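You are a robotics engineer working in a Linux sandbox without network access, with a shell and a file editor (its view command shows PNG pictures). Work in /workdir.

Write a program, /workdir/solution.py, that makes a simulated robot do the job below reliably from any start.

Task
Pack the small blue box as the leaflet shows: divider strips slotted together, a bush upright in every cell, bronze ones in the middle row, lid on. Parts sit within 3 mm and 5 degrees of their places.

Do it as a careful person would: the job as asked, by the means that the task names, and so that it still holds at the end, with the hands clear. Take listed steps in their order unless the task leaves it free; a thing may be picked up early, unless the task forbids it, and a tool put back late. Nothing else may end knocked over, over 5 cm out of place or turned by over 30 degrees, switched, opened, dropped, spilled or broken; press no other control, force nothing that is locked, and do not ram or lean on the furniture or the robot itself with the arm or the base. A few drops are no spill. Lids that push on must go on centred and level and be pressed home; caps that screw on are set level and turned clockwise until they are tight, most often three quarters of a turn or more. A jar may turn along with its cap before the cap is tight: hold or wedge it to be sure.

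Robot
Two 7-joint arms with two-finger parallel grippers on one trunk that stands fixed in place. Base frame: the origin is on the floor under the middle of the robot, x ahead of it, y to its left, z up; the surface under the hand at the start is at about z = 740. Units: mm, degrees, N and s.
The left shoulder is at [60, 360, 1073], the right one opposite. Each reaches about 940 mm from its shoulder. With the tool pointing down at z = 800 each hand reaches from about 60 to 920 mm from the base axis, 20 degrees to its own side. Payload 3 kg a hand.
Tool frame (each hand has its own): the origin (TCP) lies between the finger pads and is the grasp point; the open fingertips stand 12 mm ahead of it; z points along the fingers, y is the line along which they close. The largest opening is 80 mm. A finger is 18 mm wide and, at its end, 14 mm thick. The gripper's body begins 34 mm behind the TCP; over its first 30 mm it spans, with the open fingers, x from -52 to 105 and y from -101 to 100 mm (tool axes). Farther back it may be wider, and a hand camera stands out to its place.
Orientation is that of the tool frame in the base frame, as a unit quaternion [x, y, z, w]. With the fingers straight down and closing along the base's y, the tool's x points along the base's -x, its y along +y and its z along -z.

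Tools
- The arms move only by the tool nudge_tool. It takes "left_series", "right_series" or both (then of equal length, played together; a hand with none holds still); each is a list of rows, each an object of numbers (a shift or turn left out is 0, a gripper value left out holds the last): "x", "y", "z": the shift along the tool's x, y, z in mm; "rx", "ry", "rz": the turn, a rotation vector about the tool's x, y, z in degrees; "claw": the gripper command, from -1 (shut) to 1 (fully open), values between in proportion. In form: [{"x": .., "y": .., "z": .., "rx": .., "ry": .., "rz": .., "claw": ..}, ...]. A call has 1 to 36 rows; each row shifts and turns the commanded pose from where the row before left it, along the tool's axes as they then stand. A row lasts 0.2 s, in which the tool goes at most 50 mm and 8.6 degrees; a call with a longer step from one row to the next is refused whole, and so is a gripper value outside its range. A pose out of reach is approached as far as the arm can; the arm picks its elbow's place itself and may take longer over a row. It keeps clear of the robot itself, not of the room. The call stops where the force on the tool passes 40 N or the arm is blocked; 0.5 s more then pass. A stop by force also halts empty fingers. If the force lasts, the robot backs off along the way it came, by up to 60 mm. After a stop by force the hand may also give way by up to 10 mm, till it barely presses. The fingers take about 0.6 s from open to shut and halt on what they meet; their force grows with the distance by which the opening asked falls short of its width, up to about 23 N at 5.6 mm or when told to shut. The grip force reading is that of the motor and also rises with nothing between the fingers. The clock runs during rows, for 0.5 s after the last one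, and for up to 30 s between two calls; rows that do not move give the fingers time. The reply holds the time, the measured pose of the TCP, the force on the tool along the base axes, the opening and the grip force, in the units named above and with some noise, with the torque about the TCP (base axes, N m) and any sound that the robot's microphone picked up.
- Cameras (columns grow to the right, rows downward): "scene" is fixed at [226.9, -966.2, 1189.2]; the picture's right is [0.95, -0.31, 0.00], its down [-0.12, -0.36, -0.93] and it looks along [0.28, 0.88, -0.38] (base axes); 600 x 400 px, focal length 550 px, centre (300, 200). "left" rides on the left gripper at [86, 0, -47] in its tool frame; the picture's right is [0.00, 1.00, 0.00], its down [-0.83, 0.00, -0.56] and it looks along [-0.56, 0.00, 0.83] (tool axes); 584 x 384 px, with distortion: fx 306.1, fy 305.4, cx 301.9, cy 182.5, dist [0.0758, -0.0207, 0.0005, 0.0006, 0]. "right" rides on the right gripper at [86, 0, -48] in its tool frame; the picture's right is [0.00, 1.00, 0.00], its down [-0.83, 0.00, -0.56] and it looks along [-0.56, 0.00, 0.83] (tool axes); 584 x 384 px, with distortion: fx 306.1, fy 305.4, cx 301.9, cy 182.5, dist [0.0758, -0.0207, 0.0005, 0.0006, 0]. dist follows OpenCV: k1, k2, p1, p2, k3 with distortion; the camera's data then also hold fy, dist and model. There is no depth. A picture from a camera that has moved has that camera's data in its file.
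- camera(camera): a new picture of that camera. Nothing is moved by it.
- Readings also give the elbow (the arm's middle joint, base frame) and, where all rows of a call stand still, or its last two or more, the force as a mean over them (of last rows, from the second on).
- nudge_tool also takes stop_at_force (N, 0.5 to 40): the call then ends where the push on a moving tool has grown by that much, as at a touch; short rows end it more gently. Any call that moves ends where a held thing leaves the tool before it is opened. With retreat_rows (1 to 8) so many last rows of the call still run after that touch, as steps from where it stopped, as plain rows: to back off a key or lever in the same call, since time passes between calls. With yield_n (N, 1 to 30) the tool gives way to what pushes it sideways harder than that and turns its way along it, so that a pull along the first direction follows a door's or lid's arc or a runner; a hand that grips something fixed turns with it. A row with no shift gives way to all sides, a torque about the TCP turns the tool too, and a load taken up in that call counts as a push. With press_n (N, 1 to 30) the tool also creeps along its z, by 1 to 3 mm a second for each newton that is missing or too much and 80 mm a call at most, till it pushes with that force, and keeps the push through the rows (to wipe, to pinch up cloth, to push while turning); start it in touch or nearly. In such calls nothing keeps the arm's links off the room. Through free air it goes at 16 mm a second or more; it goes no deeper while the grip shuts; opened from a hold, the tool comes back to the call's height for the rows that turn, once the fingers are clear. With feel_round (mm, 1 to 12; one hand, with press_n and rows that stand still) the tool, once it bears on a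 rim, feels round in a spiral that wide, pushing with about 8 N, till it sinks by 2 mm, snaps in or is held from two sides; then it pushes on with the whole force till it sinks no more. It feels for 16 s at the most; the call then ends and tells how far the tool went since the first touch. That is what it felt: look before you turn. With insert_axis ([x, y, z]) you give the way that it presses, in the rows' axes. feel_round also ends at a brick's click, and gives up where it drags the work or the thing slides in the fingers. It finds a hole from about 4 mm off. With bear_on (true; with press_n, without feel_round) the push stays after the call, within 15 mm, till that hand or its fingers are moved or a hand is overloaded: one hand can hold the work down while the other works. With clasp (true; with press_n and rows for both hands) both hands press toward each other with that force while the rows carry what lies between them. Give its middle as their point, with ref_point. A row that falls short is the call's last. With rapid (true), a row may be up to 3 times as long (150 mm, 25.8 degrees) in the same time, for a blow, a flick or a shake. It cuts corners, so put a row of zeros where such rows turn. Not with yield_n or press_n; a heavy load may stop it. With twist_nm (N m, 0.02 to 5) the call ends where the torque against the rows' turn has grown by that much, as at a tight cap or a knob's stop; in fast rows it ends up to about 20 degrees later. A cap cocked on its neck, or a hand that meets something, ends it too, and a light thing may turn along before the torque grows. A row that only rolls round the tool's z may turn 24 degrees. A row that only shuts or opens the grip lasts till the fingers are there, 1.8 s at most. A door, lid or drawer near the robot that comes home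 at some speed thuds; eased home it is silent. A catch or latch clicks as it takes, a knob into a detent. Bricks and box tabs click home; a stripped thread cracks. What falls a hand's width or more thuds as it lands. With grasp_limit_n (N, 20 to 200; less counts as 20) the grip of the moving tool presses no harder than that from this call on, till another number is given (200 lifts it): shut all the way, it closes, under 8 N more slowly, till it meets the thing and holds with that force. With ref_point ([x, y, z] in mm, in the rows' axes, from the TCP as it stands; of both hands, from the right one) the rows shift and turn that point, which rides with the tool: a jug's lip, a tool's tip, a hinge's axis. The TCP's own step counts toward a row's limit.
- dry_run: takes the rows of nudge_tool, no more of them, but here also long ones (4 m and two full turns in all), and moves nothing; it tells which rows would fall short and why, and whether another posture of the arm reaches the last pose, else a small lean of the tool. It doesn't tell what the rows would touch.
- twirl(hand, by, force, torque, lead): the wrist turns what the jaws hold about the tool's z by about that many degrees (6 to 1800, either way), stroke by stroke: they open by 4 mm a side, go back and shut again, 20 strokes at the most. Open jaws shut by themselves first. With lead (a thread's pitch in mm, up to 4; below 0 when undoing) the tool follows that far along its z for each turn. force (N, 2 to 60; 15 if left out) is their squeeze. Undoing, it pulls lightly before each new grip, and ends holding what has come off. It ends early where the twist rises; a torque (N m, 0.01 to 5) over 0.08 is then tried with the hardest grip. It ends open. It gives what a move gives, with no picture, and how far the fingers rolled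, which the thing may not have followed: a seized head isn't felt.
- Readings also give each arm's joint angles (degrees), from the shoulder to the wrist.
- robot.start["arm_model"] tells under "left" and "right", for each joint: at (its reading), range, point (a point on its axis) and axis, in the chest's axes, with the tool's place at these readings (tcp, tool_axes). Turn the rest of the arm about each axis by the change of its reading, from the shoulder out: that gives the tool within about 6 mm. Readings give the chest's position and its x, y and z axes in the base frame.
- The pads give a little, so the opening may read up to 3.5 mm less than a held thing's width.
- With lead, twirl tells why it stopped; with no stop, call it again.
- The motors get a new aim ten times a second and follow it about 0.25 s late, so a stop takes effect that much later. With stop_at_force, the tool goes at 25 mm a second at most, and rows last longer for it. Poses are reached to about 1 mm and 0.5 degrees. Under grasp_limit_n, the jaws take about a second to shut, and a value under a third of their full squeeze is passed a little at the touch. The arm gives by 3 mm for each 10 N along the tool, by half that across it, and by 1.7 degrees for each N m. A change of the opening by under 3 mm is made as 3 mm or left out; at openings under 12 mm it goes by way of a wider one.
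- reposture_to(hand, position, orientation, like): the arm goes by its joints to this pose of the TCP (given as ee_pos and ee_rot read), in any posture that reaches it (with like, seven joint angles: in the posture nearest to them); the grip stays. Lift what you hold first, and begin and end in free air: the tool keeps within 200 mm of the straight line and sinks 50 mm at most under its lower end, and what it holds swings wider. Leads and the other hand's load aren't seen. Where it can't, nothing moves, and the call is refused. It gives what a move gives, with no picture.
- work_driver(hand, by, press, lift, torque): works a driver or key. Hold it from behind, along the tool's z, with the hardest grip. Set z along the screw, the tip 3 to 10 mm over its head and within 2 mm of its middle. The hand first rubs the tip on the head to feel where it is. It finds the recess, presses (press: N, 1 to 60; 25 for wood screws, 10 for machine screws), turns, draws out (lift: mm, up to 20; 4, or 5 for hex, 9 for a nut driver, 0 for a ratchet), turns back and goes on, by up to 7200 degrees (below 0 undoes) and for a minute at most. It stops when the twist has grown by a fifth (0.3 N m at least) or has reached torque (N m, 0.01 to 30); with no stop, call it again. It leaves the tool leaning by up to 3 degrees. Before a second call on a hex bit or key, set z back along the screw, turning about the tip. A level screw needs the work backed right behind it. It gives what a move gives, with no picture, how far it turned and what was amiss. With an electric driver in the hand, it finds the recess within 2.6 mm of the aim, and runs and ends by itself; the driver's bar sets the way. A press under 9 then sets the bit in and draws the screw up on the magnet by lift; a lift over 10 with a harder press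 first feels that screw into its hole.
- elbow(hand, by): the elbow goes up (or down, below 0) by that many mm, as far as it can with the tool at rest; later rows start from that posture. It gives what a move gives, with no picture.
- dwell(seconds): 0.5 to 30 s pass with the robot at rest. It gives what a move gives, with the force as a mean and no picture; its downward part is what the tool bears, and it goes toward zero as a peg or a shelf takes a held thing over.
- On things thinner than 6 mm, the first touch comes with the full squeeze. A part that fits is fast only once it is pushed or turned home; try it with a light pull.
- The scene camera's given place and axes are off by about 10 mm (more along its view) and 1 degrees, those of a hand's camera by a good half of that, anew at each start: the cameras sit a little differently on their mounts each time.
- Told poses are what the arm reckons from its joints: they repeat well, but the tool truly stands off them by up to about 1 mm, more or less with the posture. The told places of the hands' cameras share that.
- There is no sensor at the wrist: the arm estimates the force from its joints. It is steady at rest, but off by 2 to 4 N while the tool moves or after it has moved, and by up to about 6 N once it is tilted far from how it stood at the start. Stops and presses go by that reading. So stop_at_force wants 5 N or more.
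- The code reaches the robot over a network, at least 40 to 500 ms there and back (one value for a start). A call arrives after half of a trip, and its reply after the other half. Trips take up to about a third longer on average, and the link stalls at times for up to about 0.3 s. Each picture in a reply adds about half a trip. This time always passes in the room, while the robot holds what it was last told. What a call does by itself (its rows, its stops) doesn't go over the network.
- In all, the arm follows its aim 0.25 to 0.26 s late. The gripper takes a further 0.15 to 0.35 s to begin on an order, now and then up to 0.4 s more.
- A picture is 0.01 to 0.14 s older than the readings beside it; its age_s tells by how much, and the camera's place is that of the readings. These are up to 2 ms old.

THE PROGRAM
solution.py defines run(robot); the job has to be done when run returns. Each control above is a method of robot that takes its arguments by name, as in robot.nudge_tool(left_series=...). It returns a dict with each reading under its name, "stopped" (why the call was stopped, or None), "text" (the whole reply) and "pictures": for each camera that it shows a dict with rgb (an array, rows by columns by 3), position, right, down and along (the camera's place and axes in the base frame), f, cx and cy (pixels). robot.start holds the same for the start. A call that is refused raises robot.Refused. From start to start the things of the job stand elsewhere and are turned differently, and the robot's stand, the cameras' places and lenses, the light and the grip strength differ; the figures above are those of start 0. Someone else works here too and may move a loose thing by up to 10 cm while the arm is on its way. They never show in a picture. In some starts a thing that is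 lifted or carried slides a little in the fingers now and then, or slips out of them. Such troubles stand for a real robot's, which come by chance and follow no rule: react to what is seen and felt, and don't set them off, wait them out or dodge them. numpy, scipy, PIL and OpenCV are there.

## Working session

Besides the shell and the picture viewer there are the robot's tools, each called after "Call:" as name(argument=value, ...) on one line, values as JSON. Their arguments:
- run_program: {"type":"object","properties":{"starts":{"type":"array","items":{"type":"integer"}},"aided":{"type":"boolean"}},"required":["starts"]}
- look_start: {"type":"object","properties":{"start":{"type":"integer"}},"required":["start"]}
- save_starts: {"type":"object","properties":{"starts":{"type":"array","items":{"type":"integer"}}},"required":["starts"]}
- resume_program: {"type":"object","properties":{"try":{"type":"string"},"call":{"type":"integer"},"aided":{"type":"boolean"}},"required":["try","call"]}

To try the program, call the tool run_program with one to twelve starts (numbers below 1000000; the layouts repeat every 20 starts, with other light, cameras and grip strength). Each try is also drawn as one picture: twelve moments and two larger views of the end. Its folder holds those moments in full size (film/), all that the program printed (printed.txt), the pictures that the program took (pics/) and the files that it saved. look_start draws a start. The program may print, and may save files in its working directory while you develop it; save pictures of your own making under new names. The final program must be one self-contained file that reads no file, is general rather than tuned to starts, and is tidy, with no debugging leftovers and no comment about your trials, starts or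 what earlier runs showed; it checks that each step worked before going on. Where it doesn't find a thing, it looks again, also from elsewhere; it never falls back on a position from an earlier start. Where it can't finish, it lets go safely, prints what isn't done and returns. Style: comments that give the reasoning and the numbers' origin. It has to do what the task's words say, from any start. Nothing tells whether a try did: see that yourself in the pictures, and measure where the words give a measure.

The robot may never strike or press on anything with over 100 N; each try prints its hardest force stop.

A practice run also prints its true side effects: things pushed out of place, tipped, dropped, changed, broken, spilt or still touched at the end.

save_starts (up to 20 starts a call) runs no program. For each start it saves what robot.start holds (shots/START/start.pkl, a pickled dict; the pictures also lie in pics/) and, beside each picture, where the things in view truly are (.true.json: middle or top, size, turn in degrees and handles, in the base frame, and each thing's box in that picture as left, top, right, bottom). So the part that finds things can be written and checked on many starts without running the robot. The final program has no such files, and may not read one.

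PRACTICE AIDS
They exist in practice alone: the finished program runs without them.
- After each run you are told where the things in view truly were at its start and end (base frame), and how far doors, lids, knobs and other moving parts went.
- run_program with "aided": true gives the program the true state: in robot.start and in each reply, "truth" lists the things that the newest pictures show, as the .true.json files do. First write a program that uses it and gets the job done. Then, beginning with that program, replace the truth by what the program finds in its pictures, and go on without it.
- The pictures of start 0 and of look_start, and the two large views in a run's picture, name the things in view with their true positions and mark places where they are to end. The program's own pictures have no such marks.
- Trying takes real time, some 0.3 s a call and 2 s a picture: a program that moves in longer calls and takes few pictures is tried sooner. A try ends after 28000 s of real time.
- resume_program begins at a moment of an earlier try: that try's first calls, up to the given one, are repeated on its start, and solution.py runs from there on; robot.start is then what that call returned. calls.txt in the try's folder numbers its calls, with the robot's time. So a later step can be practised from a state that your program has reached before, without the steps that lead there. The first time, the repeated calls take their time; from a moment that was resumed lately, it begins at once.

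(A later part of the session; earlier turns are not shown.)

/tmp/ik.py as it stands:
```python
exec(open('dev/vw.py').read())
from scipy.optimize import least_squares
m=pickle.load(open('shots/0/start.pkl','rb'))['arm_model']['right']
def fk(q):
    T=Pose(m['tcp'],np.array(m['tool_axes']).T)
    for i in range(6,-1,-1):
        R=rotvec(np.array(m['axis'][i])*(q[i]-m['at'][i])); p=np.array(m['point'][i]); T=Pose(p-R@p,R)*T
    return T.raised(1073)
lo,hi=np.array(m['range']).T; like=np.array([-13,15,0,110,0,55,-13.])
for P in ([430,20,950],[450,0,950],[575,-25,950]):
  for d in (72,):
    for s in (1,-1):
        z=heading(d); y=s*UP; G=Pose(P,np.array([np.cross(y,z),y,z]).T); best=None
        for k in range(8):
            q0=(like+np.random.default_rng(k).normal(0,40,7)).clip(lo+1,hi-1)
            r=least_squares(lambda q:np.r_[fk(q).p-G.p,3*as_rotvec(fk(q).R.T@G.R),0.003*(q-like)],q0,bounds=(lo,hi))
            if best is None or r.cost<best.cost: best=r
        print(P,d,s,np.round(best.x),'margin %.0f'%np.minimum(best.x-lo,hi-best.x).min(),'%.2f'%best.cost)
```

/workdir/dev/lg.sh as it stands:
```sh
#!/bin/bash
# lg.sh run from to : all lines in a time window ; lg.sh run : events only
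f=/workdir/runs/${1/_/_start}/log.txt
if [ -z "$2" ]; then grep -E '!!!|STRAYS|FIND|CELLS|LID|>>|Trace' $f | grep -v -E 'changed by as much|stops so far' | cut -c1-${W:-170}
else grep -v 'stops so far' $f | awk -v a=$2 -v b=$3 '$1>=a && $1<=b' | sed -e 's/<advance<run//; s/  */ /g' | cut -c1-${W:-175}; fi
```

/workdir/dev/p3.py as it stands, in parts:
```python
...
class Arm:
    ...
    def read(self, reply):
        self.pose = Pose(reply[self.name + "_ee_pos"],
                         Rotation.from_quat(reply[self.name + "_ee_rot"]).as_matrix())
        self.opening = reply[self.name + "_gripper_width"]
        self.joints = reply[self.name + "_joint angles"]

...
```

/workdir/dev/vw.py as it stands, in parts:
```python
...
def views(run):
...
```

```bash
cd /workdir; W=150 dev/lg.sh 020_64 764 830 | grep -v -E 'sweep' | sed -e 's/F \[[^]]*\]//; s/_nudge<//'; grep STOCK runs/020_start64/log.txt | sed -e 's/\[(.*)\] \[/[/' | cut -c1-170; python - <<'E'
exec(open('/workdir/dev/vw.py').read())
V=views('020_start64')
for i in (130,136,151,152,153,154):
    print(i,V[i].t,V[i].who[:20],[(t['name'][:5],t['centre'],t['yaw'],t['tilt']) for t in V[i].truth if 'long' in t['name']])
E
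grep -E '^ *[0-9.]+ +R ' runs/020_start63/log.txt | awk '$1>392 && $1<425' | sed -e 's/  */ /g; s/w [0-9.]* F \[[^]]*\]//; s/_nudge<//' | cut -c1-110;  grep -E '^ *[0-9.]+ +R ' runs/020_start59/log.txt | awk '$1>290 && $1<328' | sed -e 's/  */ /g; s/w [0-9.]* F \[[^]]*\]//; s/_nudge<//' | cut -c1-110
```

```text
 764.1 L grip<_grip2 1 [596.2 189.3 770.7] w 2.6  q [ 5 34 11 122 -14 25 -58] 
 765.9 L lift<pick_strip 5 [596.7 189.2 820.7] w 2.6  q [ 3 27 14 124 -12 30 -59] 
 768.8 L travel<set_strip 10 [667.8 -30.8 852.4] w 2.6  q [ 21 47 15 83 -13 52 -42] 
 768.8 LOOK 152 left set_strip<_set2<advance
 768.8 fit_box P[691.7 -42.3 740.1] r[97.6 0. 0. ] x [691.7 -42.3 740.1 97.6] share 1.00 n 147
 770.6 L set_strip<_set2 2 [667.7 -30.6 817.4] w 2.6  q [ 22 50 14 82 -14 49 -42] 
 770.6 LOOK 153 left set_strip<_set2<advance
 770.6 fit_box P[691.8 -42.4 740.2] r[97.7 0. 0. ] x [691.8 -42.4 740.2 97.7] share 0.99 n 286
 770.6 held_strip None
 772.3 L set_strip<_set2 2 [667.6 -30.3 814. ] w 2.6  q [ 22 50 14 82 -14 49 -42] 
 776.5 L lower<set_strip 17 [668.4 -30.3 767.9] w 2.6  q [ 22 56 13 80 -15 46 -42] 
 777.9 L grip<_grip2 1 [668.2 -30.3 767.4] w 14.4  q [ 22 56 13 80 -15 46 -42] 
 780.3 L lift<let_go 8 [668.2 -30. 858. ] w 14.4  q [ 21 46 15 83 -13 52 -43] 
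 780.3 LOOK 154 left set_strip<_set2<advance
 780.3 fit_box P[691.9 -42.8 740.3] r[97.7 0. 0. ] x [691.9 -42.8 740.3 97.7] share 0.99 n 135
 780.3 fit_strip P[670.3 -45.7 775.8] r[-81.9 0. 0. ] x [0.2 0.4] share 0.50 n 137
 783.2 L travel<pick_strip 8 [481.7 189.8 889.7] w 14.4  q [ 3 3 19 146 -2 31 -62] 
 783.2 LOOK 155 left pick_strip<set_strip<_set2
 783.2 centre_rack P[538.2 169.8 740.2] r[-85.3 0. 0. ]
 783.2 fit_strip P[483.4 164.8 778.2] r[-85.5 0. 0. ] x [-0.1 0.2] share 0.87 n 215
 785.3 L take<pick_strip 4 [483.4 165.9 798.1] w 14.4  q [ 8 20 14 142 -15 19 -50] 
 788.3 L lower<take 11 [483.6 166. 770.2] w 14.4  q [ 10 24 11 141 -18 16 -48] 
 789.7 L grip<_grip2 1 [483.6 166.1 770.2] w 2.6  q [ 10 24 11 141 -18 16 -48] 
 791.5 L lift<pick_strip 5 [482.9 166. 820.5] w 2.6  q [ 6 16 16 143 -12 22 -52] 
 795.2 L travel<set_strip 14 [691.2 -42.5 853.4] w 2.6  q [ 14 54 28 73 -26 58 -128] 
 795.2 LOOK 156 left set_strip<_set2<advance
 795.2 fit_box P[691.7 -42.6 740.3] r[97.7 0. 0. ] x [691.7 -42.6 740.3 97.7] share 0.93 n 285
 796.8 L set_strip<_set2 2 [691.8 -42.5 819. ] w 2.6  q [ 14 58 27 72 -27 56 -127] 
 796.8 LOOK 157 left set_strip<_set2<advance
 796.8 fit_box P[691.7 -42.7 740.2] r[97.7 0. 0. ] x [691.7 -42.7 740.2 97.7] share 0.92 n 498
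 796.8 held_strip P[-1.5 -0.1 -8.6] r[-179.9 -0.2 180. ] x [-0.2 -0.1 0.6 0.2 -0.1] share 0.76 n 94
 798.7 L set_strip<_set2 2 [693.2 -42.9 813.9] w 2.6  q [ 14 59 26 71 -27 56 -128] 
 801.8 L lower<set_strip 17 [693.5 -42.7 789.6] w 2.6  q [ 15 62 26 70 -28 55 -128] STOP
 801.8 >> stopped in row 11 (left hand): the force on the tool changed by as much as was asked; the commanded pose now lies on the row's line, as far 
 803.0 L grip<_grip2 1 [693.4 -42.7 789.4] w 13.4  q [ 15 62 26 70 -28 55 -128] 
 805.4 L lift<let_go 8 [693.2 -42.9 880.1] w 13.4  q [ 13 53 28 72 -25 62 -128] 
 805.4 LOOK 158 left set_strip<_set2<advance
 805.4 fit_box P[692.2 -43. 740.4] r[97.7 0. 0. ] x [692.2 -43. 740.4 97.7] share 0.95 n 286
 805.4 fit_strip P[691.9 -41.4 775.9] r[-172.5 0. 0. ] x [-1.7 -0.3] share 0.98 n 244
 809.1 L travel<pick_strip 12 [511.4 191.9 889.8] w 13.4  q [ 0 7 20 141 -4 32 -62] 
 809.1 LOOK 159 left pick_strip<set_strip<_set2
 809.1 centre_rack P[543.2 170.2 740.2] r[-85.5 0. 0. ]
 809.1 fit_strip P[513.3 167. 778.2] r[-85.6 0. 0. ] x [-0.1 0.2] share 0.86 n 214
 811.1 L take<pick_strip 4 [513.1 168.1 797.6] w 13.4  q [ 6 23 15 138 -16 21 -52] 
 814.1 L lower<take 11 [512.9 167.9 769.5] w 13.4  q [ 8 27 12 136 -18 18 -50] 
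 815.5 L grip<_grip2 1 [512.9 168. 769.6] w 2.6  q [ 8 27 12 136 -18 18 -50] 
 817.4 L lift<pick_strip 5 [513.5 167.9 819.5] w 2.6  q [ 4 19 17 138 -14 24 -53] 
 821.1 L travel<set_strip 14 [699.1 -86.5 852.9] w 2.6  q [ 19 63 29 58 -29 65 -126] 
 821.1 LOOK 160 left set_strip<_set2<advance
 821.1 fit_box P[692.1 -43. 740.1] r[97.7 0. 0. ] x [692.1 -43. 740.1 97.7] share 0.89 n 225
 822.9 L set_strip<_set2 2 [697.6 -85.9 817.2] w 2.6  q [ 19 66 28 58 -29 62 -126] 
 822.9 LOOK 161 left set_strip<_set2<advance
 822.9 fit_box P[692.1 -43. 740.2] r[97.7 0. 0. ] x [692.1 -43. 740.2 97.7] share 0.89 n 414
 822.9 held_strip P[-1.1 -0.1 -9.4] r[-179.9 -0.7 180. ] x [-0.4 -0.1 1.4 0.7 -0.1] share 0.79 n 96
 824.5 L set_strip<_set2 2 [698.7 -86.6 812.1] w 2.6  q [ 20 67 28 55 -29 64 -127] 
 826.2 L lower<set_strip 17 [699.2 -86.3 809.8] w 2.6  q [ 20 68 28 55 -29 64 -127] STOP
 826.2 >> stopped in row 4 (left hand): the force on the tool changed by as much as was asked; the commanded pose now lies on the row's line, as far a
 826.2 !!! Setback the strip caught on its way in
 827.8 L back_off<run 4 [699.2 -86.1 844.9] w 2.6  q [ 19 64 29 56 -28 66 -127] 
  75.8 STOCK ['short', 'short', 'short', 'long', 'long'] P[826.6 278.2 740.2] r[ 5.2 -0.  -0. ] cells ------------ [np.False_, np.False_, np.False_, np.False_, np.False_]
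 145.2 STOCK ['short', 'short', 'short', 'long', 'long'] P[826.3 278.3 740.2] r[ 5. -0. -0.] cells ------------ [np.False_, np.False_, np.False_, np.False_, np.False_]
 239.6 STOCK ['short', 'short', 'short', 'long', 'long'] P[827.1 278.1 740.2] r[ 5. -0. -0.] cells ------------ [np.False_, np.False_, np.False_, np.False_, np.False_]
 321.0 STOCK ['short', 'short', 'short', 'long'] P[826.3 278.2 740.2] r[ 4.8 -0.  -0. ] cells ------------ [np.False_, np.False_, np.False_, np.False_, np.False_]
 431.7 STOCK ['short', 'short', 'short', 'long', 'long'] P[826.5 278.6 740.2] r[ 5.1 -0.  -0. ] cells ------------ [np.False_, np.False_, np.False_, np.False_, np.False_]
 538.9 STOCK ['short', 'short', 'short'] P[826.3 278.  740.2] r[ 6. -0. -0.] cells ------------ [True, np.False_, np.False_, np.False_, np.False_]
 647.6 STOCK ['short', 'short', 'short', 'long'] P[826.2 278.3 740.2] r[ 5.1 -0.  -0. ] cells ------------ [True, np.False_, np.False_, np.False_, np.False_]
 737.8 STOCK ['short', 'short', 'short', 'long'] P[826.6 278.5 740.2] r[ 5.3  0.  -0. ] cells ------------ [True, np.False_, np.False_, np.False_, np.False_]
 888.7 STOCK ['short', 'short'] P[826.2 278.3 740.2] r[ 5.2 -0.  -0. ] cells ------------ [True, True, True, np.False_, np.False_]
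 985.6 STOCK ['short', 'short'] P[826.6 278.3 740.2] r[ 5.2 -0.  -0. ] cells ------------ [True, True, True, np.False_, np.False_]
1086.4 STOCK ['short', 'short'] P[826.4 278.2 740.2] r[ 5.4 -0.  -0. ] cells ------------ [True, True, True, np.False_, np.False_]
130 636.0 circle<measure_box<i [('long ', [714.0, -40.0, 760.0], -83.0, 0), ('long ', [573.0, 173.0, 762.0], -86.0, 0)]
136 691.8 sweep<survey<advance [('long ', [714.0, -40.0, 760.0], -83.0, 0), ('long ', [604.0, 102.0, 769.0], -85.0, 9)]
151 757.6 pick_strip<set_strip [('long ', [714.0, -40.0, 760.0], -83.0, 0), ('long ', [604.0, 102.0, 769.0], -85.0, 9)]
152 768.8 set_strip<_set2<adva [('long ', [714.0, -40.0, 760.0], -83.0, 0), ('long ', [680.0, -117.0, 851.0], -82.0, 9)]
153 770.6 set_strip<_set2<adva [('long ', [714.0, -40.0, 760.0], -83.0, 0), ('long ', [679.0, -117.0, 817.0], -82.0, 9)]
154 780.3 set_strip<_set2<adva [('long ', [714.0, -40.0, 760.0], -83.0, 0), ('long ', [679.0, -109.0, 794.0], -82.0, 25)]
 392.4 R lower<take 10 [ 488.1 -150.6 752.1]  q [ 13 28 10 138 -20 14 -51] 
 393.3 R grip<_grip2 1 [ 488.2 -150.6 752.1]  q [ 13 28 10 138 -20 14 -51] 
 395.9 R lift<hand_over 10 [ 488.4 -150.4 875. ]  q [ 5 9 20 142 -6 30 -60] 
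 402.4 R hand_over<fetch_strip 23 [569.6 -31.7 949.4]  q [ -46 89 62 120 -91 -25 -102] 
 411.9 R grip<_grip2 1 [569.9 -32.5 949.5]  q [ -46 88 62 120 -93 -26 -100] 
 413.2 R hand_over<fetch_strip 4 [557.2 -70.1 949.6]  q [-50 84 59 122 -97 -29 -94] 
 417.6 R hand_over<fetch_strip 13 [556.7 -69.8 949.4]  q [ -9 33 34 100 -163 -33 23] 
 421.2 R park<hand_over 25 [ 569.6 -287.5 889. ]  q [ -25 32 26 108 -164 -33 91] 
 290.7 R lower<take 9 [401.4 24.3 752. ]  q [-93 -38 147 128 49 26 -28] STOP
 292.0 R grip<_grip2 1 [401.4 24.2 752. ]  q [-93 -38 147 128 49 26 -28] 
 294.6 R lift<hand_over 10 [401.6 24.7 875.1]  q [-78 -22 128 133 30 36 -14] 
 301.7 R hand_over<fetch_strip 30 [568.6 -33.8 952.5]  q [ -84 -68 106 138 164 107 -209] 
 302.8 R hand_over<fetch_strip 2 [568.6 -34.2 952. ]  q [ -85 -68 106 138 164 108 -209] 
 315.1 R grip<_grip2 1 [568.9 -34. 952.1]  q [ -85 -68 106 138 164 108 -209] 
 316.7 R hand_over<fetch_strip 4 [557.1 -72.2 953.3]  q [ -86 -69 105 143 163 114 -209] 
 317.5 R hand_over<fetch_strip 2 [557. -72.1 953.3]  q [ -86 -69 105 143 163 114 -209] 
 322.9 R hand_over<fetch_strip 13 [556.7 -71.9 951.7]  q [ -79 -81 84 113 78 92 -175] 
```

```bash
cd /workdir; sed -i 's/^for P in .*/for P in ([468,23,930],[612,-23,930]):/' /tmp/ik.py; python /tmp/ik.py; ls runs | tr '\n' ' ' | cut -c1-1500; echo; python - <<'E'
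import re,glob,numpy as np
rack,box,held=[],[],[]
for f in glob.glob('/workdir/runs/0[12]*/log.txt'):
    if int(f.split('/')[3][:3])<15: continue
    L=open(f).read().split('\n'); ctx=''
    for l in L:
        if ' LOOK ' in l: ctx=l
        m=re.search(r'share ([\d.]+) n (\d+)',l)
        if 'fit_strip' in l and m: (rack if 'pick_strip' in ctx else box).append((float(m.group(1)),f.split('/')[3],l[:6]))
        if 'held_strip' in l: held.append((float(m.group(1)) if m and 'None' not in l else 0,f.split('/')[3],l[:6]))
for n,a in (('rack',rack),('box',box),('held',held)): print(n,len(a),np.percentile([x[0] for x in a],[5,25,50]),sorted(a)[:9])
E
```

```text
[468, 23, 930] 72 1 [  4.  19.  26. 143. 134.  70. -82.] margin 30 0.11
[468, 23, 930] 72 -1 [-36.  42.  64. 139. 125.  49.  82.] margin 35 0.14
[612, -23, 930] 72 1 [ -7.  32.  27. 122. 116.  64. -72.] margin 48 0.08
[612, -23, 930] 72 -1 [-24.  40.  46. 121. 110.  53. 104.] margin 15 0.13
002_start0 003_start0 004_start0 004_start1 004_start10 004_start3 004_start5 004_start8 005_start0 005_start1 005_start3 006_start0 006_start1 006_start5 007_start0 007_start1 007_start2 007_start3 007_start4 007_start5 008_start0 008_start1 008_start10 008_start4 008_start5 008_start6 008_start7 008_start9 009_start0 010_start0 010_start1 010_start10 010_start11 010_start12 010_start13 010_start3 010_start7 011_start12 012_start12 013_start20 013_start21 013_start23 013_start27 013_start30 013_start33 014_start0 015_start33 015_start34 015_start35 015_start36 015_start37 015_start40 016_start35 016_start36 017_start41 017_start42 017_start43 017_start44 017_start45 017_start46 017_start47 017_start48 017_start49 017_start50 018_start51 018_start52 018_start53 018_start54 018_start55 018_start56 018_start57 018_start58 019_start51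 019_start52 019_start53 019_start54 019_start56 019_start57 019_start58 019_start59 020_start54 020_start59 020_start60 020_start61 020_start62 020_start63 020_start64 020_start65 

rack 215 [0.25 0.79 0.88] [(0.07, '015_start34', ' 244.2'), (0.11, '020_start61', ' 424.4'), (0.12, '017_start44', ' 252.5'), (0.15, '019_start51', ' 881.4'), (0.16, '019_start51', ' 879.4'), (0.18, '019_start51', '1071.7'), (0.2, '019_start51', '1073.5'), (0.21, '019_start51', ' 659.0'), (0.25, '015_start34', ' 527.7')]
box 90 [0.9305 0.99   1.    ] [(0.5, '020_start64', ' 780.3'), (0.68, '017_start41', '  97.8'), (0.85, '017_start41', ' 121.0'), (0.88, '020_start62', ' 606.3'), (0.89, '020_start62', ' 310.4'), (0.98, '019_start56', ' 978.5'), (0.98, '019_start56', '1026.8'), (0.98, '020_start64', ' 805.4'), (0.99, '015_start35', ' 264.2')]
held 106 [0.4625 0.56   0.88  ] [(0, '019_start56', '1018.0'), (0, '020_start62', '1074.2'), (0, '020_start64', ' 770.6'), (0, '020_start65', ' 675.8'), (0.46, '015_start37', ' 139.4'), (0.46, '019_start57', ' 755.1'), (0.47, '019_start56', ' 969.7'), (0.48, '019_start56', ' 992.9'), (0.48, '019_start57', ' 778.4')]
```

```bash
cd /workdir; ls dev; wc -l dev/p1.py dev/p2.py dev/stray.py dev/lost.py dev/p3.py dev/tail.py; cat dev/p1.py
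```

```text
ed.py
exlib.py
lg.sh
lost.py
m1.py
m2.py
mk.sh
mont.py
off.py
p1.py
p2.py
p3.py
p3_old.py
rebuild.py
stray.py
stray_old.py
t1.py
t10.py
t11.py
t12.py
t13.py
t14.py
t15.py
t16.py
t17.py
t18.py
t19.py
t2.py
t20.py
t21.py
t22.py
t23.py
t24.py
t25.py
t26.py
t27.py
t28.py
t29.py
t3.py
t30.py
t31.py
t32.py
t33.py
t34.py
t35.py
t36.py
t37.py
t4.py
t5.py
t6.py
t7.py
t8.py
t9.py
tail.py
v0.py
vw.py
x_drop.py
x_knock.py
x_mount.py
x_sdrop.py
x_sdrop2.py
x_slip.py
   406 dev/p1.py
   417 dev/p2.py
   166 dev/stray.py
   140 dev/lost.py
  1067 dev/p3.py
    81 dev/tail.py
  2277 total
"""Pack the small blue box: two long strips, three short strips, four bronze bushes in the
middle row, eight steel bushes, lid (the leaflet's order).

The left hand sets the strips and the lid, the right hand the bushes. Everything is found with
the hand cameras, which are first calibrated on the box. Units: mm, degrees, N; base frame.
"""
from itertools import islice, permutations

import cv2
import numpy as np
from scipy.ndimage import gaussian_filter, map_coordinates, maximum_filter
from scipy.spatial import cKDTree
from scipy.spatial.transform import Rotation

# Sizes of the parts, measured in calibrated pictures.
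TABLE = 740.0                             # bench top, from the task; refined per arm
BOX = np.array([178.5, 134.5, 46.6])      # outside; the box's own x runs along its long side
WALL = 2.8
FLOOR = 3.5                               # the box's floor above the bench
PITCH = 44.0                              # from cell to cell and from strip to strip
STRIP_LENGTH = {"long": 171.6, "short": 127.6}
STRIP_HEIGHT, STRIP_THICK = 32.0, 3.0
SLOT_MOUTH = 3.8                          # half the width of a slot at its chamfered mouth
RACK = np.array([111.0, 140.0, 15.0])     # its x runs along the grooves
RACK_TOP = 38.0                           # top edge of a strip that stands in the rack
RACK_PITCH = 30.0
BUSH_OUT, BUSH_IN, BUSH_HEIGHT = 18.0, 14.0, 40.0
LID = np.array([185.0, 141.0])
SKIRT = 7.7                               # how far the lid comes down over the box's walls
HANDLE = np.array([54.8, 13.3, 16.3])     # as its outline shows it, edges rounded off
HANDLE_TOP = 29.2                         # above the lower edge of the skirt
BENCH_COLOUR = np.array([190.0, 158.0, 115.0])   # pictures are balanced to give the bench this

UP = np.array([0.0, 0.0, 1.0])


class Setback(Exception):
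    """A step went wrong; it can be tried again after a fresh look."""


# ---------------------------------------------------------------------------- geometry

def turn(axis, degrees):
    return Rotation.from_euler(axis, degrees, degrees=True).as_matrix()


def rotvec(degrees):
    return Rotation.from_rotvec(degrees, degrees=True).as_matrix()


def as_rotvec(matrix):
    return Rotation.from_matrix(matrix).as_rotvec(degrees=True)


def heading(degrees):
    return np.array([np.cos(np.radians(degrees)), np.sin(np.radians(degrees)), 0.0])


def bearing(vector):
    return np.degrees(np.arctan2(vector[1], vector[0]))


def wrap(angle, period=360.0):
    return (angle + period / 2) % period - period / 2


def at(point, z):
    return np.array([point[0], point[1], z], float)


def apart(a, b):
    return float(np.hypot(a[0] - b[0], a[1] - b[1]))


def distances(points, place):
    """From each of many points to one place, as seen from above."""
    return np.linalg.norm(points[..., :2] - place[:2], axis=-1)


class Pose:
    """A frame: origin p and axes R (columns)."""

    def __init__(self, p, R):
        self.p, self.R = np.array(p, float), np.array(R, float)

    @staticmethod
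    def flat(x, y, z, yaw):
        return Pose([x, y, z], turn("z", yaw))

    @property
    def yaw(self):
        return bearing(self.R[:, 0])

    def __call__(self, points):
        return np.asarray(points, float) @ self.R.T + self.p

    def __mul__(self, other):
        return Pose(self(other.p), self.R @ other.R)

    def inverse(self):
        return Pose(-self.p @ self.R, self.R.T)

    def local(self, points):
        return (np.asarray(points, float) - self.p) @ self.R

    def shifted(self, by):
        return Pose(self.p + by, self.R)

    def raised(self, by):
        return self.shifted(by * UP)

    def spun(self, degrees):
        return Pose(self.p, self.R @ turn("z", degrees))

    def nudged(self, six):
        """Shifted and turned in its own axes by x, y, z, rx, ry, rz."""
        return self * Pose(six[:3], rotvec(six[3:6]))


def tool_pose(point, yaw, pitch=0.0):
    """Fingers down. The camera looks toward the yaw; the pitch tips its view downward."""
    return Pose(point, turn("z", yaw) @ turn("y", pitch + 180.0))


def tool_yaw(pose):
    return bearing(pose.R[:, 1]) - 90.0


def box_place(x, y, height, yaw=0.0):
    return Pose.flat(x * PITCH, y * PITCH, FLOOR + height, yaw)


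# The leaflet's order. Places are in the box's frame, at the top of a strip or a bush.
STRIP_PLACES = ([("long", box_place(0, y, STRIP_HEIGHT)) for y in (-0.5, 0.5)]
                + [("short", box_place(x, 0, STRIP_HEIGHT, 90)) for x in (0, -1, 1)])
BUSH_PLACES = [("steel" if y else "bronze", box_place(x, y, BUSH_HEIGHT))
               for y in (0, -1, 1) for x in (-1.5, 1.5, -0.5, 0.5)]
LID_PLACE = Pose.flat(0, 0, BOX[2] - SKIRT, 0)


# ---------------------------------------------------------------------------- pictures

class View:
    """One picture of a hand camera, corrected by that arm's latest calibration."""

    def __init__(self, picture, arm):
        self.arm = arm
        self.raw = picture["rgb"]
        axes = np.array([picture["right"], picture["down"], picture["along"]]).T
        self.told = Pose(picture["position"], Rotation.from_matrix(axes).as_matrix())
        self.f = np.array([picture["f"], picture.get("fy", picture["f"])])
        # The centre is told from the picture's corner; array indices count pixel middles.
        self.centre = np.array([picture["cx"], picture["cy"]]) - 0.5
        self.dist = np.array(picture.get("dist", np.zeros(5)), float)
        self.opening = arm.opening

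    @property
    def rgb(self):
        return self.raw * self.arm.balance.astype(np.float32)

    @property
    def camera(self):
        return self.told.shifted(-self.arm.offset) * self.arm.camera_error

    @property
    def tool(self):
        return self.told.shifted(-self.arm.offset) * self.arm.mount.inverse()

    def project(self, points):
        q = self.camera.local(points)
        depth = np.maximum(q[..., 2], 1.0)
        x, y = q[..., 0] / depth, q[..., 1] / depth
        k1, k2, p1, p2, k3 = self.dist
        r2 = np.minimum(x * x + y * y, 2.0)   # the polynomial folds back outside the picture
        gain = 1 + r2 * (k1 + r2 * (k2 + r2 * k3))
        u = x * gain + 2 * p1 * x * y + p2 * (r2 + 2 * x * x)
        v = y * gain + p1 * (r2 + 2 * y * y) + 2 * p2 * x * y
        return np.stack([u, v], -1) * self.f + self.centre

    def rays(self, pixels):
        """The directions in which these pixels look."""
        plane = cv2.undistortPoints(((pixels - self.centre) / self.f).reshape(-1, 1, 2),
                                    np.eye(3), self.dist).reshape(pixels.shape)
        return np.insert(plane, 2, 1.0, axis=-1) @ self.camera.R.T

    def outline(self, points, margin=0):
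        """Mask of the pixels that a convex body covers."""
        mask = np.zeros(self.raw.shape[:2], np.uint8)
        pixels = np.clip(self.project(points), -3000, 3000).astype(np.float32)
        cv2.fillConvexPoly(mask, np.round(cv2.convexHull(pixels)).astype(np.int32), 1)
        return cv2.dilate(mask, np.ones((2 * margin + 1,) * 2, np.uint8)) > 0

    def clear(self, load=None):
        """Mask of the pixels hidden neither by the fingers nor by a load (tool frame)."""
        hidden = np.zeros(self.raw.shape[:2], bool)
        for side in (-1, 1):
            for section in (((13, 14), (-9, 16)), ((-8, 16), (-34, 34))):    # (z, thickness)
                corners = [[x, side * (self.opening / 2 + y), z] for z, thick in section
                           for x in (-10, 10) for y in (-1, thick)]
                hidden |= self.outline(self.tool(corners), 3)
        if load is not None:
            hidden |= self.outline(self.tool(load), 4)
        return ~hidden

    def sample(self, image, pixels, outside=np.nan):
        where = [pixels[..., 1], pixels[..., 0]]
        if image.ndim == 2:
            return map_coordinates(image, where, output=np.float32, order=1, cval=outside)
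        return np.stack([self.sample(image[..., c], pixels, outside) for c in range(3)], -1)

    def sees(self, points, clear=None):
        clear = self.clear() if clear is None else clear
        return self.sample(clear.astype(np.float32), self.project(points), 0.0) > 0.99

    def rectified(self, points):
        """The picture laid on a grid of points, and where on the grid it shows something."""
        pixels = self.project(points).astype(np.float32)
        image = cv2.remap(self.rgb, pixels, None, cv2.INTER_LINEAR,
                          borderMode=cv2.BORDER_REPLICATE)
        return image, cv2.remap(self.clear().astype(np.float32), pixels, None,
                                cv2.INTER_LINEAR) > 0.99


class Grid:
    """A level raster; rows run along the base's x and columns along its y."""

    def __init__(self, low, high, step):
        self.low, self.step = np.array(low[:2], float), step
        xs, ys = (np.arange(low[i], high[i], step) for i in (0, 1))
        self.xy = np.stack(np.meshgrid(xs, ys, indexing="ij"), -1)
        self.shape = self.xy.shape[:2]

    def points(self, z):
        return np.dstack([self.xy, np.full(self.shape, z)])

    def share(self, views, z, test):
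        """For each cell, the share of the views in which test(colour) holds, and their count."""
        hits, count = np.zeros(self.shape), np.zeros(self.shape)
        for view in views:
            image, seen = view.rectified(self.points(z))
            hits += test(image) & seen
            count += seen
        return hits / np.maximum(count, 1), count

    def blobs(self, mask):
        """Area, middle, long side, short side and yaw of each blob, the largest first."""
        count, labels, stats, _ = cv2.connectedComponentsWithStats(mask.astype(np.uint8))
        found = []
        for k in range(1, count):
            area = stats[k, cv2.CC_STAT_AREA] * self.step ** 2
            if area > 100:
                middle, (a, b), yaw = cv2.minAreaRect(self.xy[labels == k].astype(np.float32))
                found.append((area, np.array(middle), max(a, b) + self.step,
                              min(a, b) + self.step, yaw if a > b else yaw + 90))
        return sorted(found, key=lambda blob: -blob[0])


# All of the bench that the hands can work on.
BENCH = Grid((230, -680), (1030, 560), 2.0)


def warmth(rgb):
    """Red against blue, whatever the brightness: -1 is pure blue, 0 grey, 1 pure orange."""
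    return (rgb[..., 0] - rgb[..., 2]) / (rgb[..., 0] + rgb[..., 2] + 8.0)


def is_blue(rgb):
    return warmth(rgb) < -0.35


# ---------------------------------------------------------------------------- edge fitting

class Edges:
    """Points on a model's edges, each with the edge's direction and a way out of the face."""

    def __init__(self, points, along, outward):
        self.points = np.array(points, float).reshape(-1, 3)
        self.along = np.broadcast_to(np.array(along, float), self.points.shape)
        self.outward = np.broadcast_to(np.array(outward, float), self.points.shape)

    @staticmethod
    def line(a, b, outward, step):
        a, b = np.array(a, float), np.array(b, float)
        length = np.linalg.norm(b - a)
        return Edges(np.linspace(a, b, max(3, int(length / step))), (b - a) / length, outward)

    @staticmethod
    def circle(radius, z, sign, count=72):
        rays = np.array([heading(a) for a in np.arange(count) * 360.0 / count])
        return Edges(rays * radius + z * UP, np.cross(UP, rays), sign * rays)

    @staticmethod
    def join(parts):
        return Edges(*(np.vstack([getattr(part, name) for part in parts])
                       for name in ("points", "along", "outward")))


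def block_outline(size, eye, base=0.0, trim=3.0, step=2.5, grazing=(0.0,)):
    """The edges of a block that make its outline as seen from eye (in the block's frame).

    A side face counts as seen from a certain slope on; grazing lists the slopes to allow for.
    """
    half = size / 2
    middle = (base + half[2]) * UP
    eye, parts = eye - middle, []
    limits = [half + slope * abs(eye[2]) * np.array([1, 1, 0]) for slope in grazing]
    for axis in range(3):
        i, j = (k for k in range(3) if k != axis)
        for si in (-1, 1):
            for sj in (-1, 1):
                if any((si * eye[i] > limit[i]) != (sj * eye[j] > limit[j]) for limit in limits):
                    out = si * np.eye(3)[i] + sj * np.eye(3)[j]
                    run = np.eye(3)[axis] * (half[axis] - trim)
                    parts.append(Edges.line(middle + out * half - run, middle + out * half + run,
                                            out, step))
    return Edges.join(parts)


def blue_border(steps, inside, outside):
    """How strongly a colour step leads from a blue thing to something that isn't blue."""
    within, beyond = inside[..., 2] - inside[..., 0], outside[..., 2] - outside[..., 0]
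    return (steps[..., 0] - steps[..., 2]) * (within > 5) * (beyond < 0.6 * within)


def darker_outside(steps, inside, outside):
    return -steps.mean(-1)


def any_border(steps, inside, outside):
    return np.sqrt((steps ** 2).mean(-1))


def search_edges(view, clear, pose, edges, contrast, reach):
    """Look across each model edge, reach pixels to either side, for the real one.

    Returns the visible model points, the pixels found, the edges' normals in the picture and
    the strength of each find.
    """
    pixels = view.project(pose(edges.points))
    tangent = view.project(pose(edges.points + 0.2 * edges.along)) - pixels
    normal = tangent[:, ::-1] * [1, -1] / (np.linalg.norm(tangent, axis=1)[:, None] + 1e-9)
    out = view.project(pose(edges.points + 0.2 * edges.outward)) - pixels
    normal *= np.where((out * normal).sum(1) < 0, -1, 1)[:, None]
    offsets = np.arange(-reach - 4, reach + 4.1, 0.5)
    track = pixels[:, None] + offsets[:, None] * normal[:, None]
    free = view.sample(clear.astype(np.float32), track, 0.0) > 0.99
    visible = free[:, np.abs(offsets) <= 4].all(1)
    colours = view.sample(view.rgb, track[visible], 0.0)
    free = free[visible, :-8] & free[visible, 8:]
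    offsets = offsets[4:-4]
    # A step is taken over 2 pixels, the colours on its two sides 2 pixels away from it.
    response = free * np.maximum(contrast(colours[:, 6:-2] - colours[:, 2:-6],
                                          colours[:, :-8], colours[:, 8:]), 0)
    nearness = np.exp(-0.5 * (offsets / reach) ** 2) * (np.abs(offsets) <= reach)
    peaks = response >= maximum_filter(response, (1, 5))
    window = (response * peaks * nearness).argmax(1).clip(3, len(offsets) - 4)[:, None]
    window = window + np.arange(-3, 4)
    around = np.take_along_axis(response, window, 1)
    strength = around[:, 3]
    weight = np.maximum(around - 0.5 * strength[:, None], 0) + 1e-9
    shift = (weight * offsets[window]).sum(1) / weight.sum(1)
    found = pixels[visible] + shift[:, None] * normal[visible]
    return edges.points[visible], found, normal[visible], strength


class Fit:
    """Moves a model until its edges lie on those in the pictures.

    place(x, view) gives the model's pose for the parameters x, and edges(eye) its edges as
    seen from a point in its own frame. spread says how far each parameter may plausibly be
    from its first value. Afterwards share is the part of the visible edge points that lie
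    within snug pixels of the model, and doubt is each parameter's standard error.
    """

    def __init__(self, views, place, edges, contrast, first, spread, reaches,
                 load=None, least=6.0, snug=1.0):
        first, spread = np.array(first, float), np.array(spread, float)
        clear = [view.clear(load) for view in views]
        self.x, self.share, self.count, self.doubt = first, 0.0, 0, spread
        for reach in reaches:
            finds, visible = [], 0
            for view, mask in zip(views, clear):
                pose = place(self.x, view)
                points, pixels, normal, strength = search_edges(
                    view, mask, pose, edges(pose.local(view.camera.p)), contrast, reach)
                good = strength > least
                visible += len(good)
                finds.append((view, points[good], pixels[good], normal[good]))

            def misfit(x):
                return np.concatenate([((view.project(place(x, view)(points)) - pixels)
                                        * normal).sum(1) for view, points, pixels, normal in finds])

            # Cauchy weights, renewed a few times, let stray finds fade out.
            scale = max(0.4, reach / 6)
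            for _ in range(4):
                error = misfit(self.x)
                slope = np.array([misfit(self.x + 0.01 * e) - error
                                  for e in np.eye(len(first))]).T / 0.01
                weight = 1 / (1 + (error / scale) ** 2)
                normal_matrix = (slope.T * weight) @ slope + np.diag(spread ** -2)
                pull = slope.T @ (weight * error) + (self.x - first) / spread ** 2
                self.x = self.x - np.linalg.solve(normal_matrix, pull)
            self.count = int((np.abs(misfit(self.x)) < snug).sum())
            self.share = self.count / max(visible, 1)
            self.doubt = np.sqrt(np.diag(np.linalg.inv(normal_matrix)))
```

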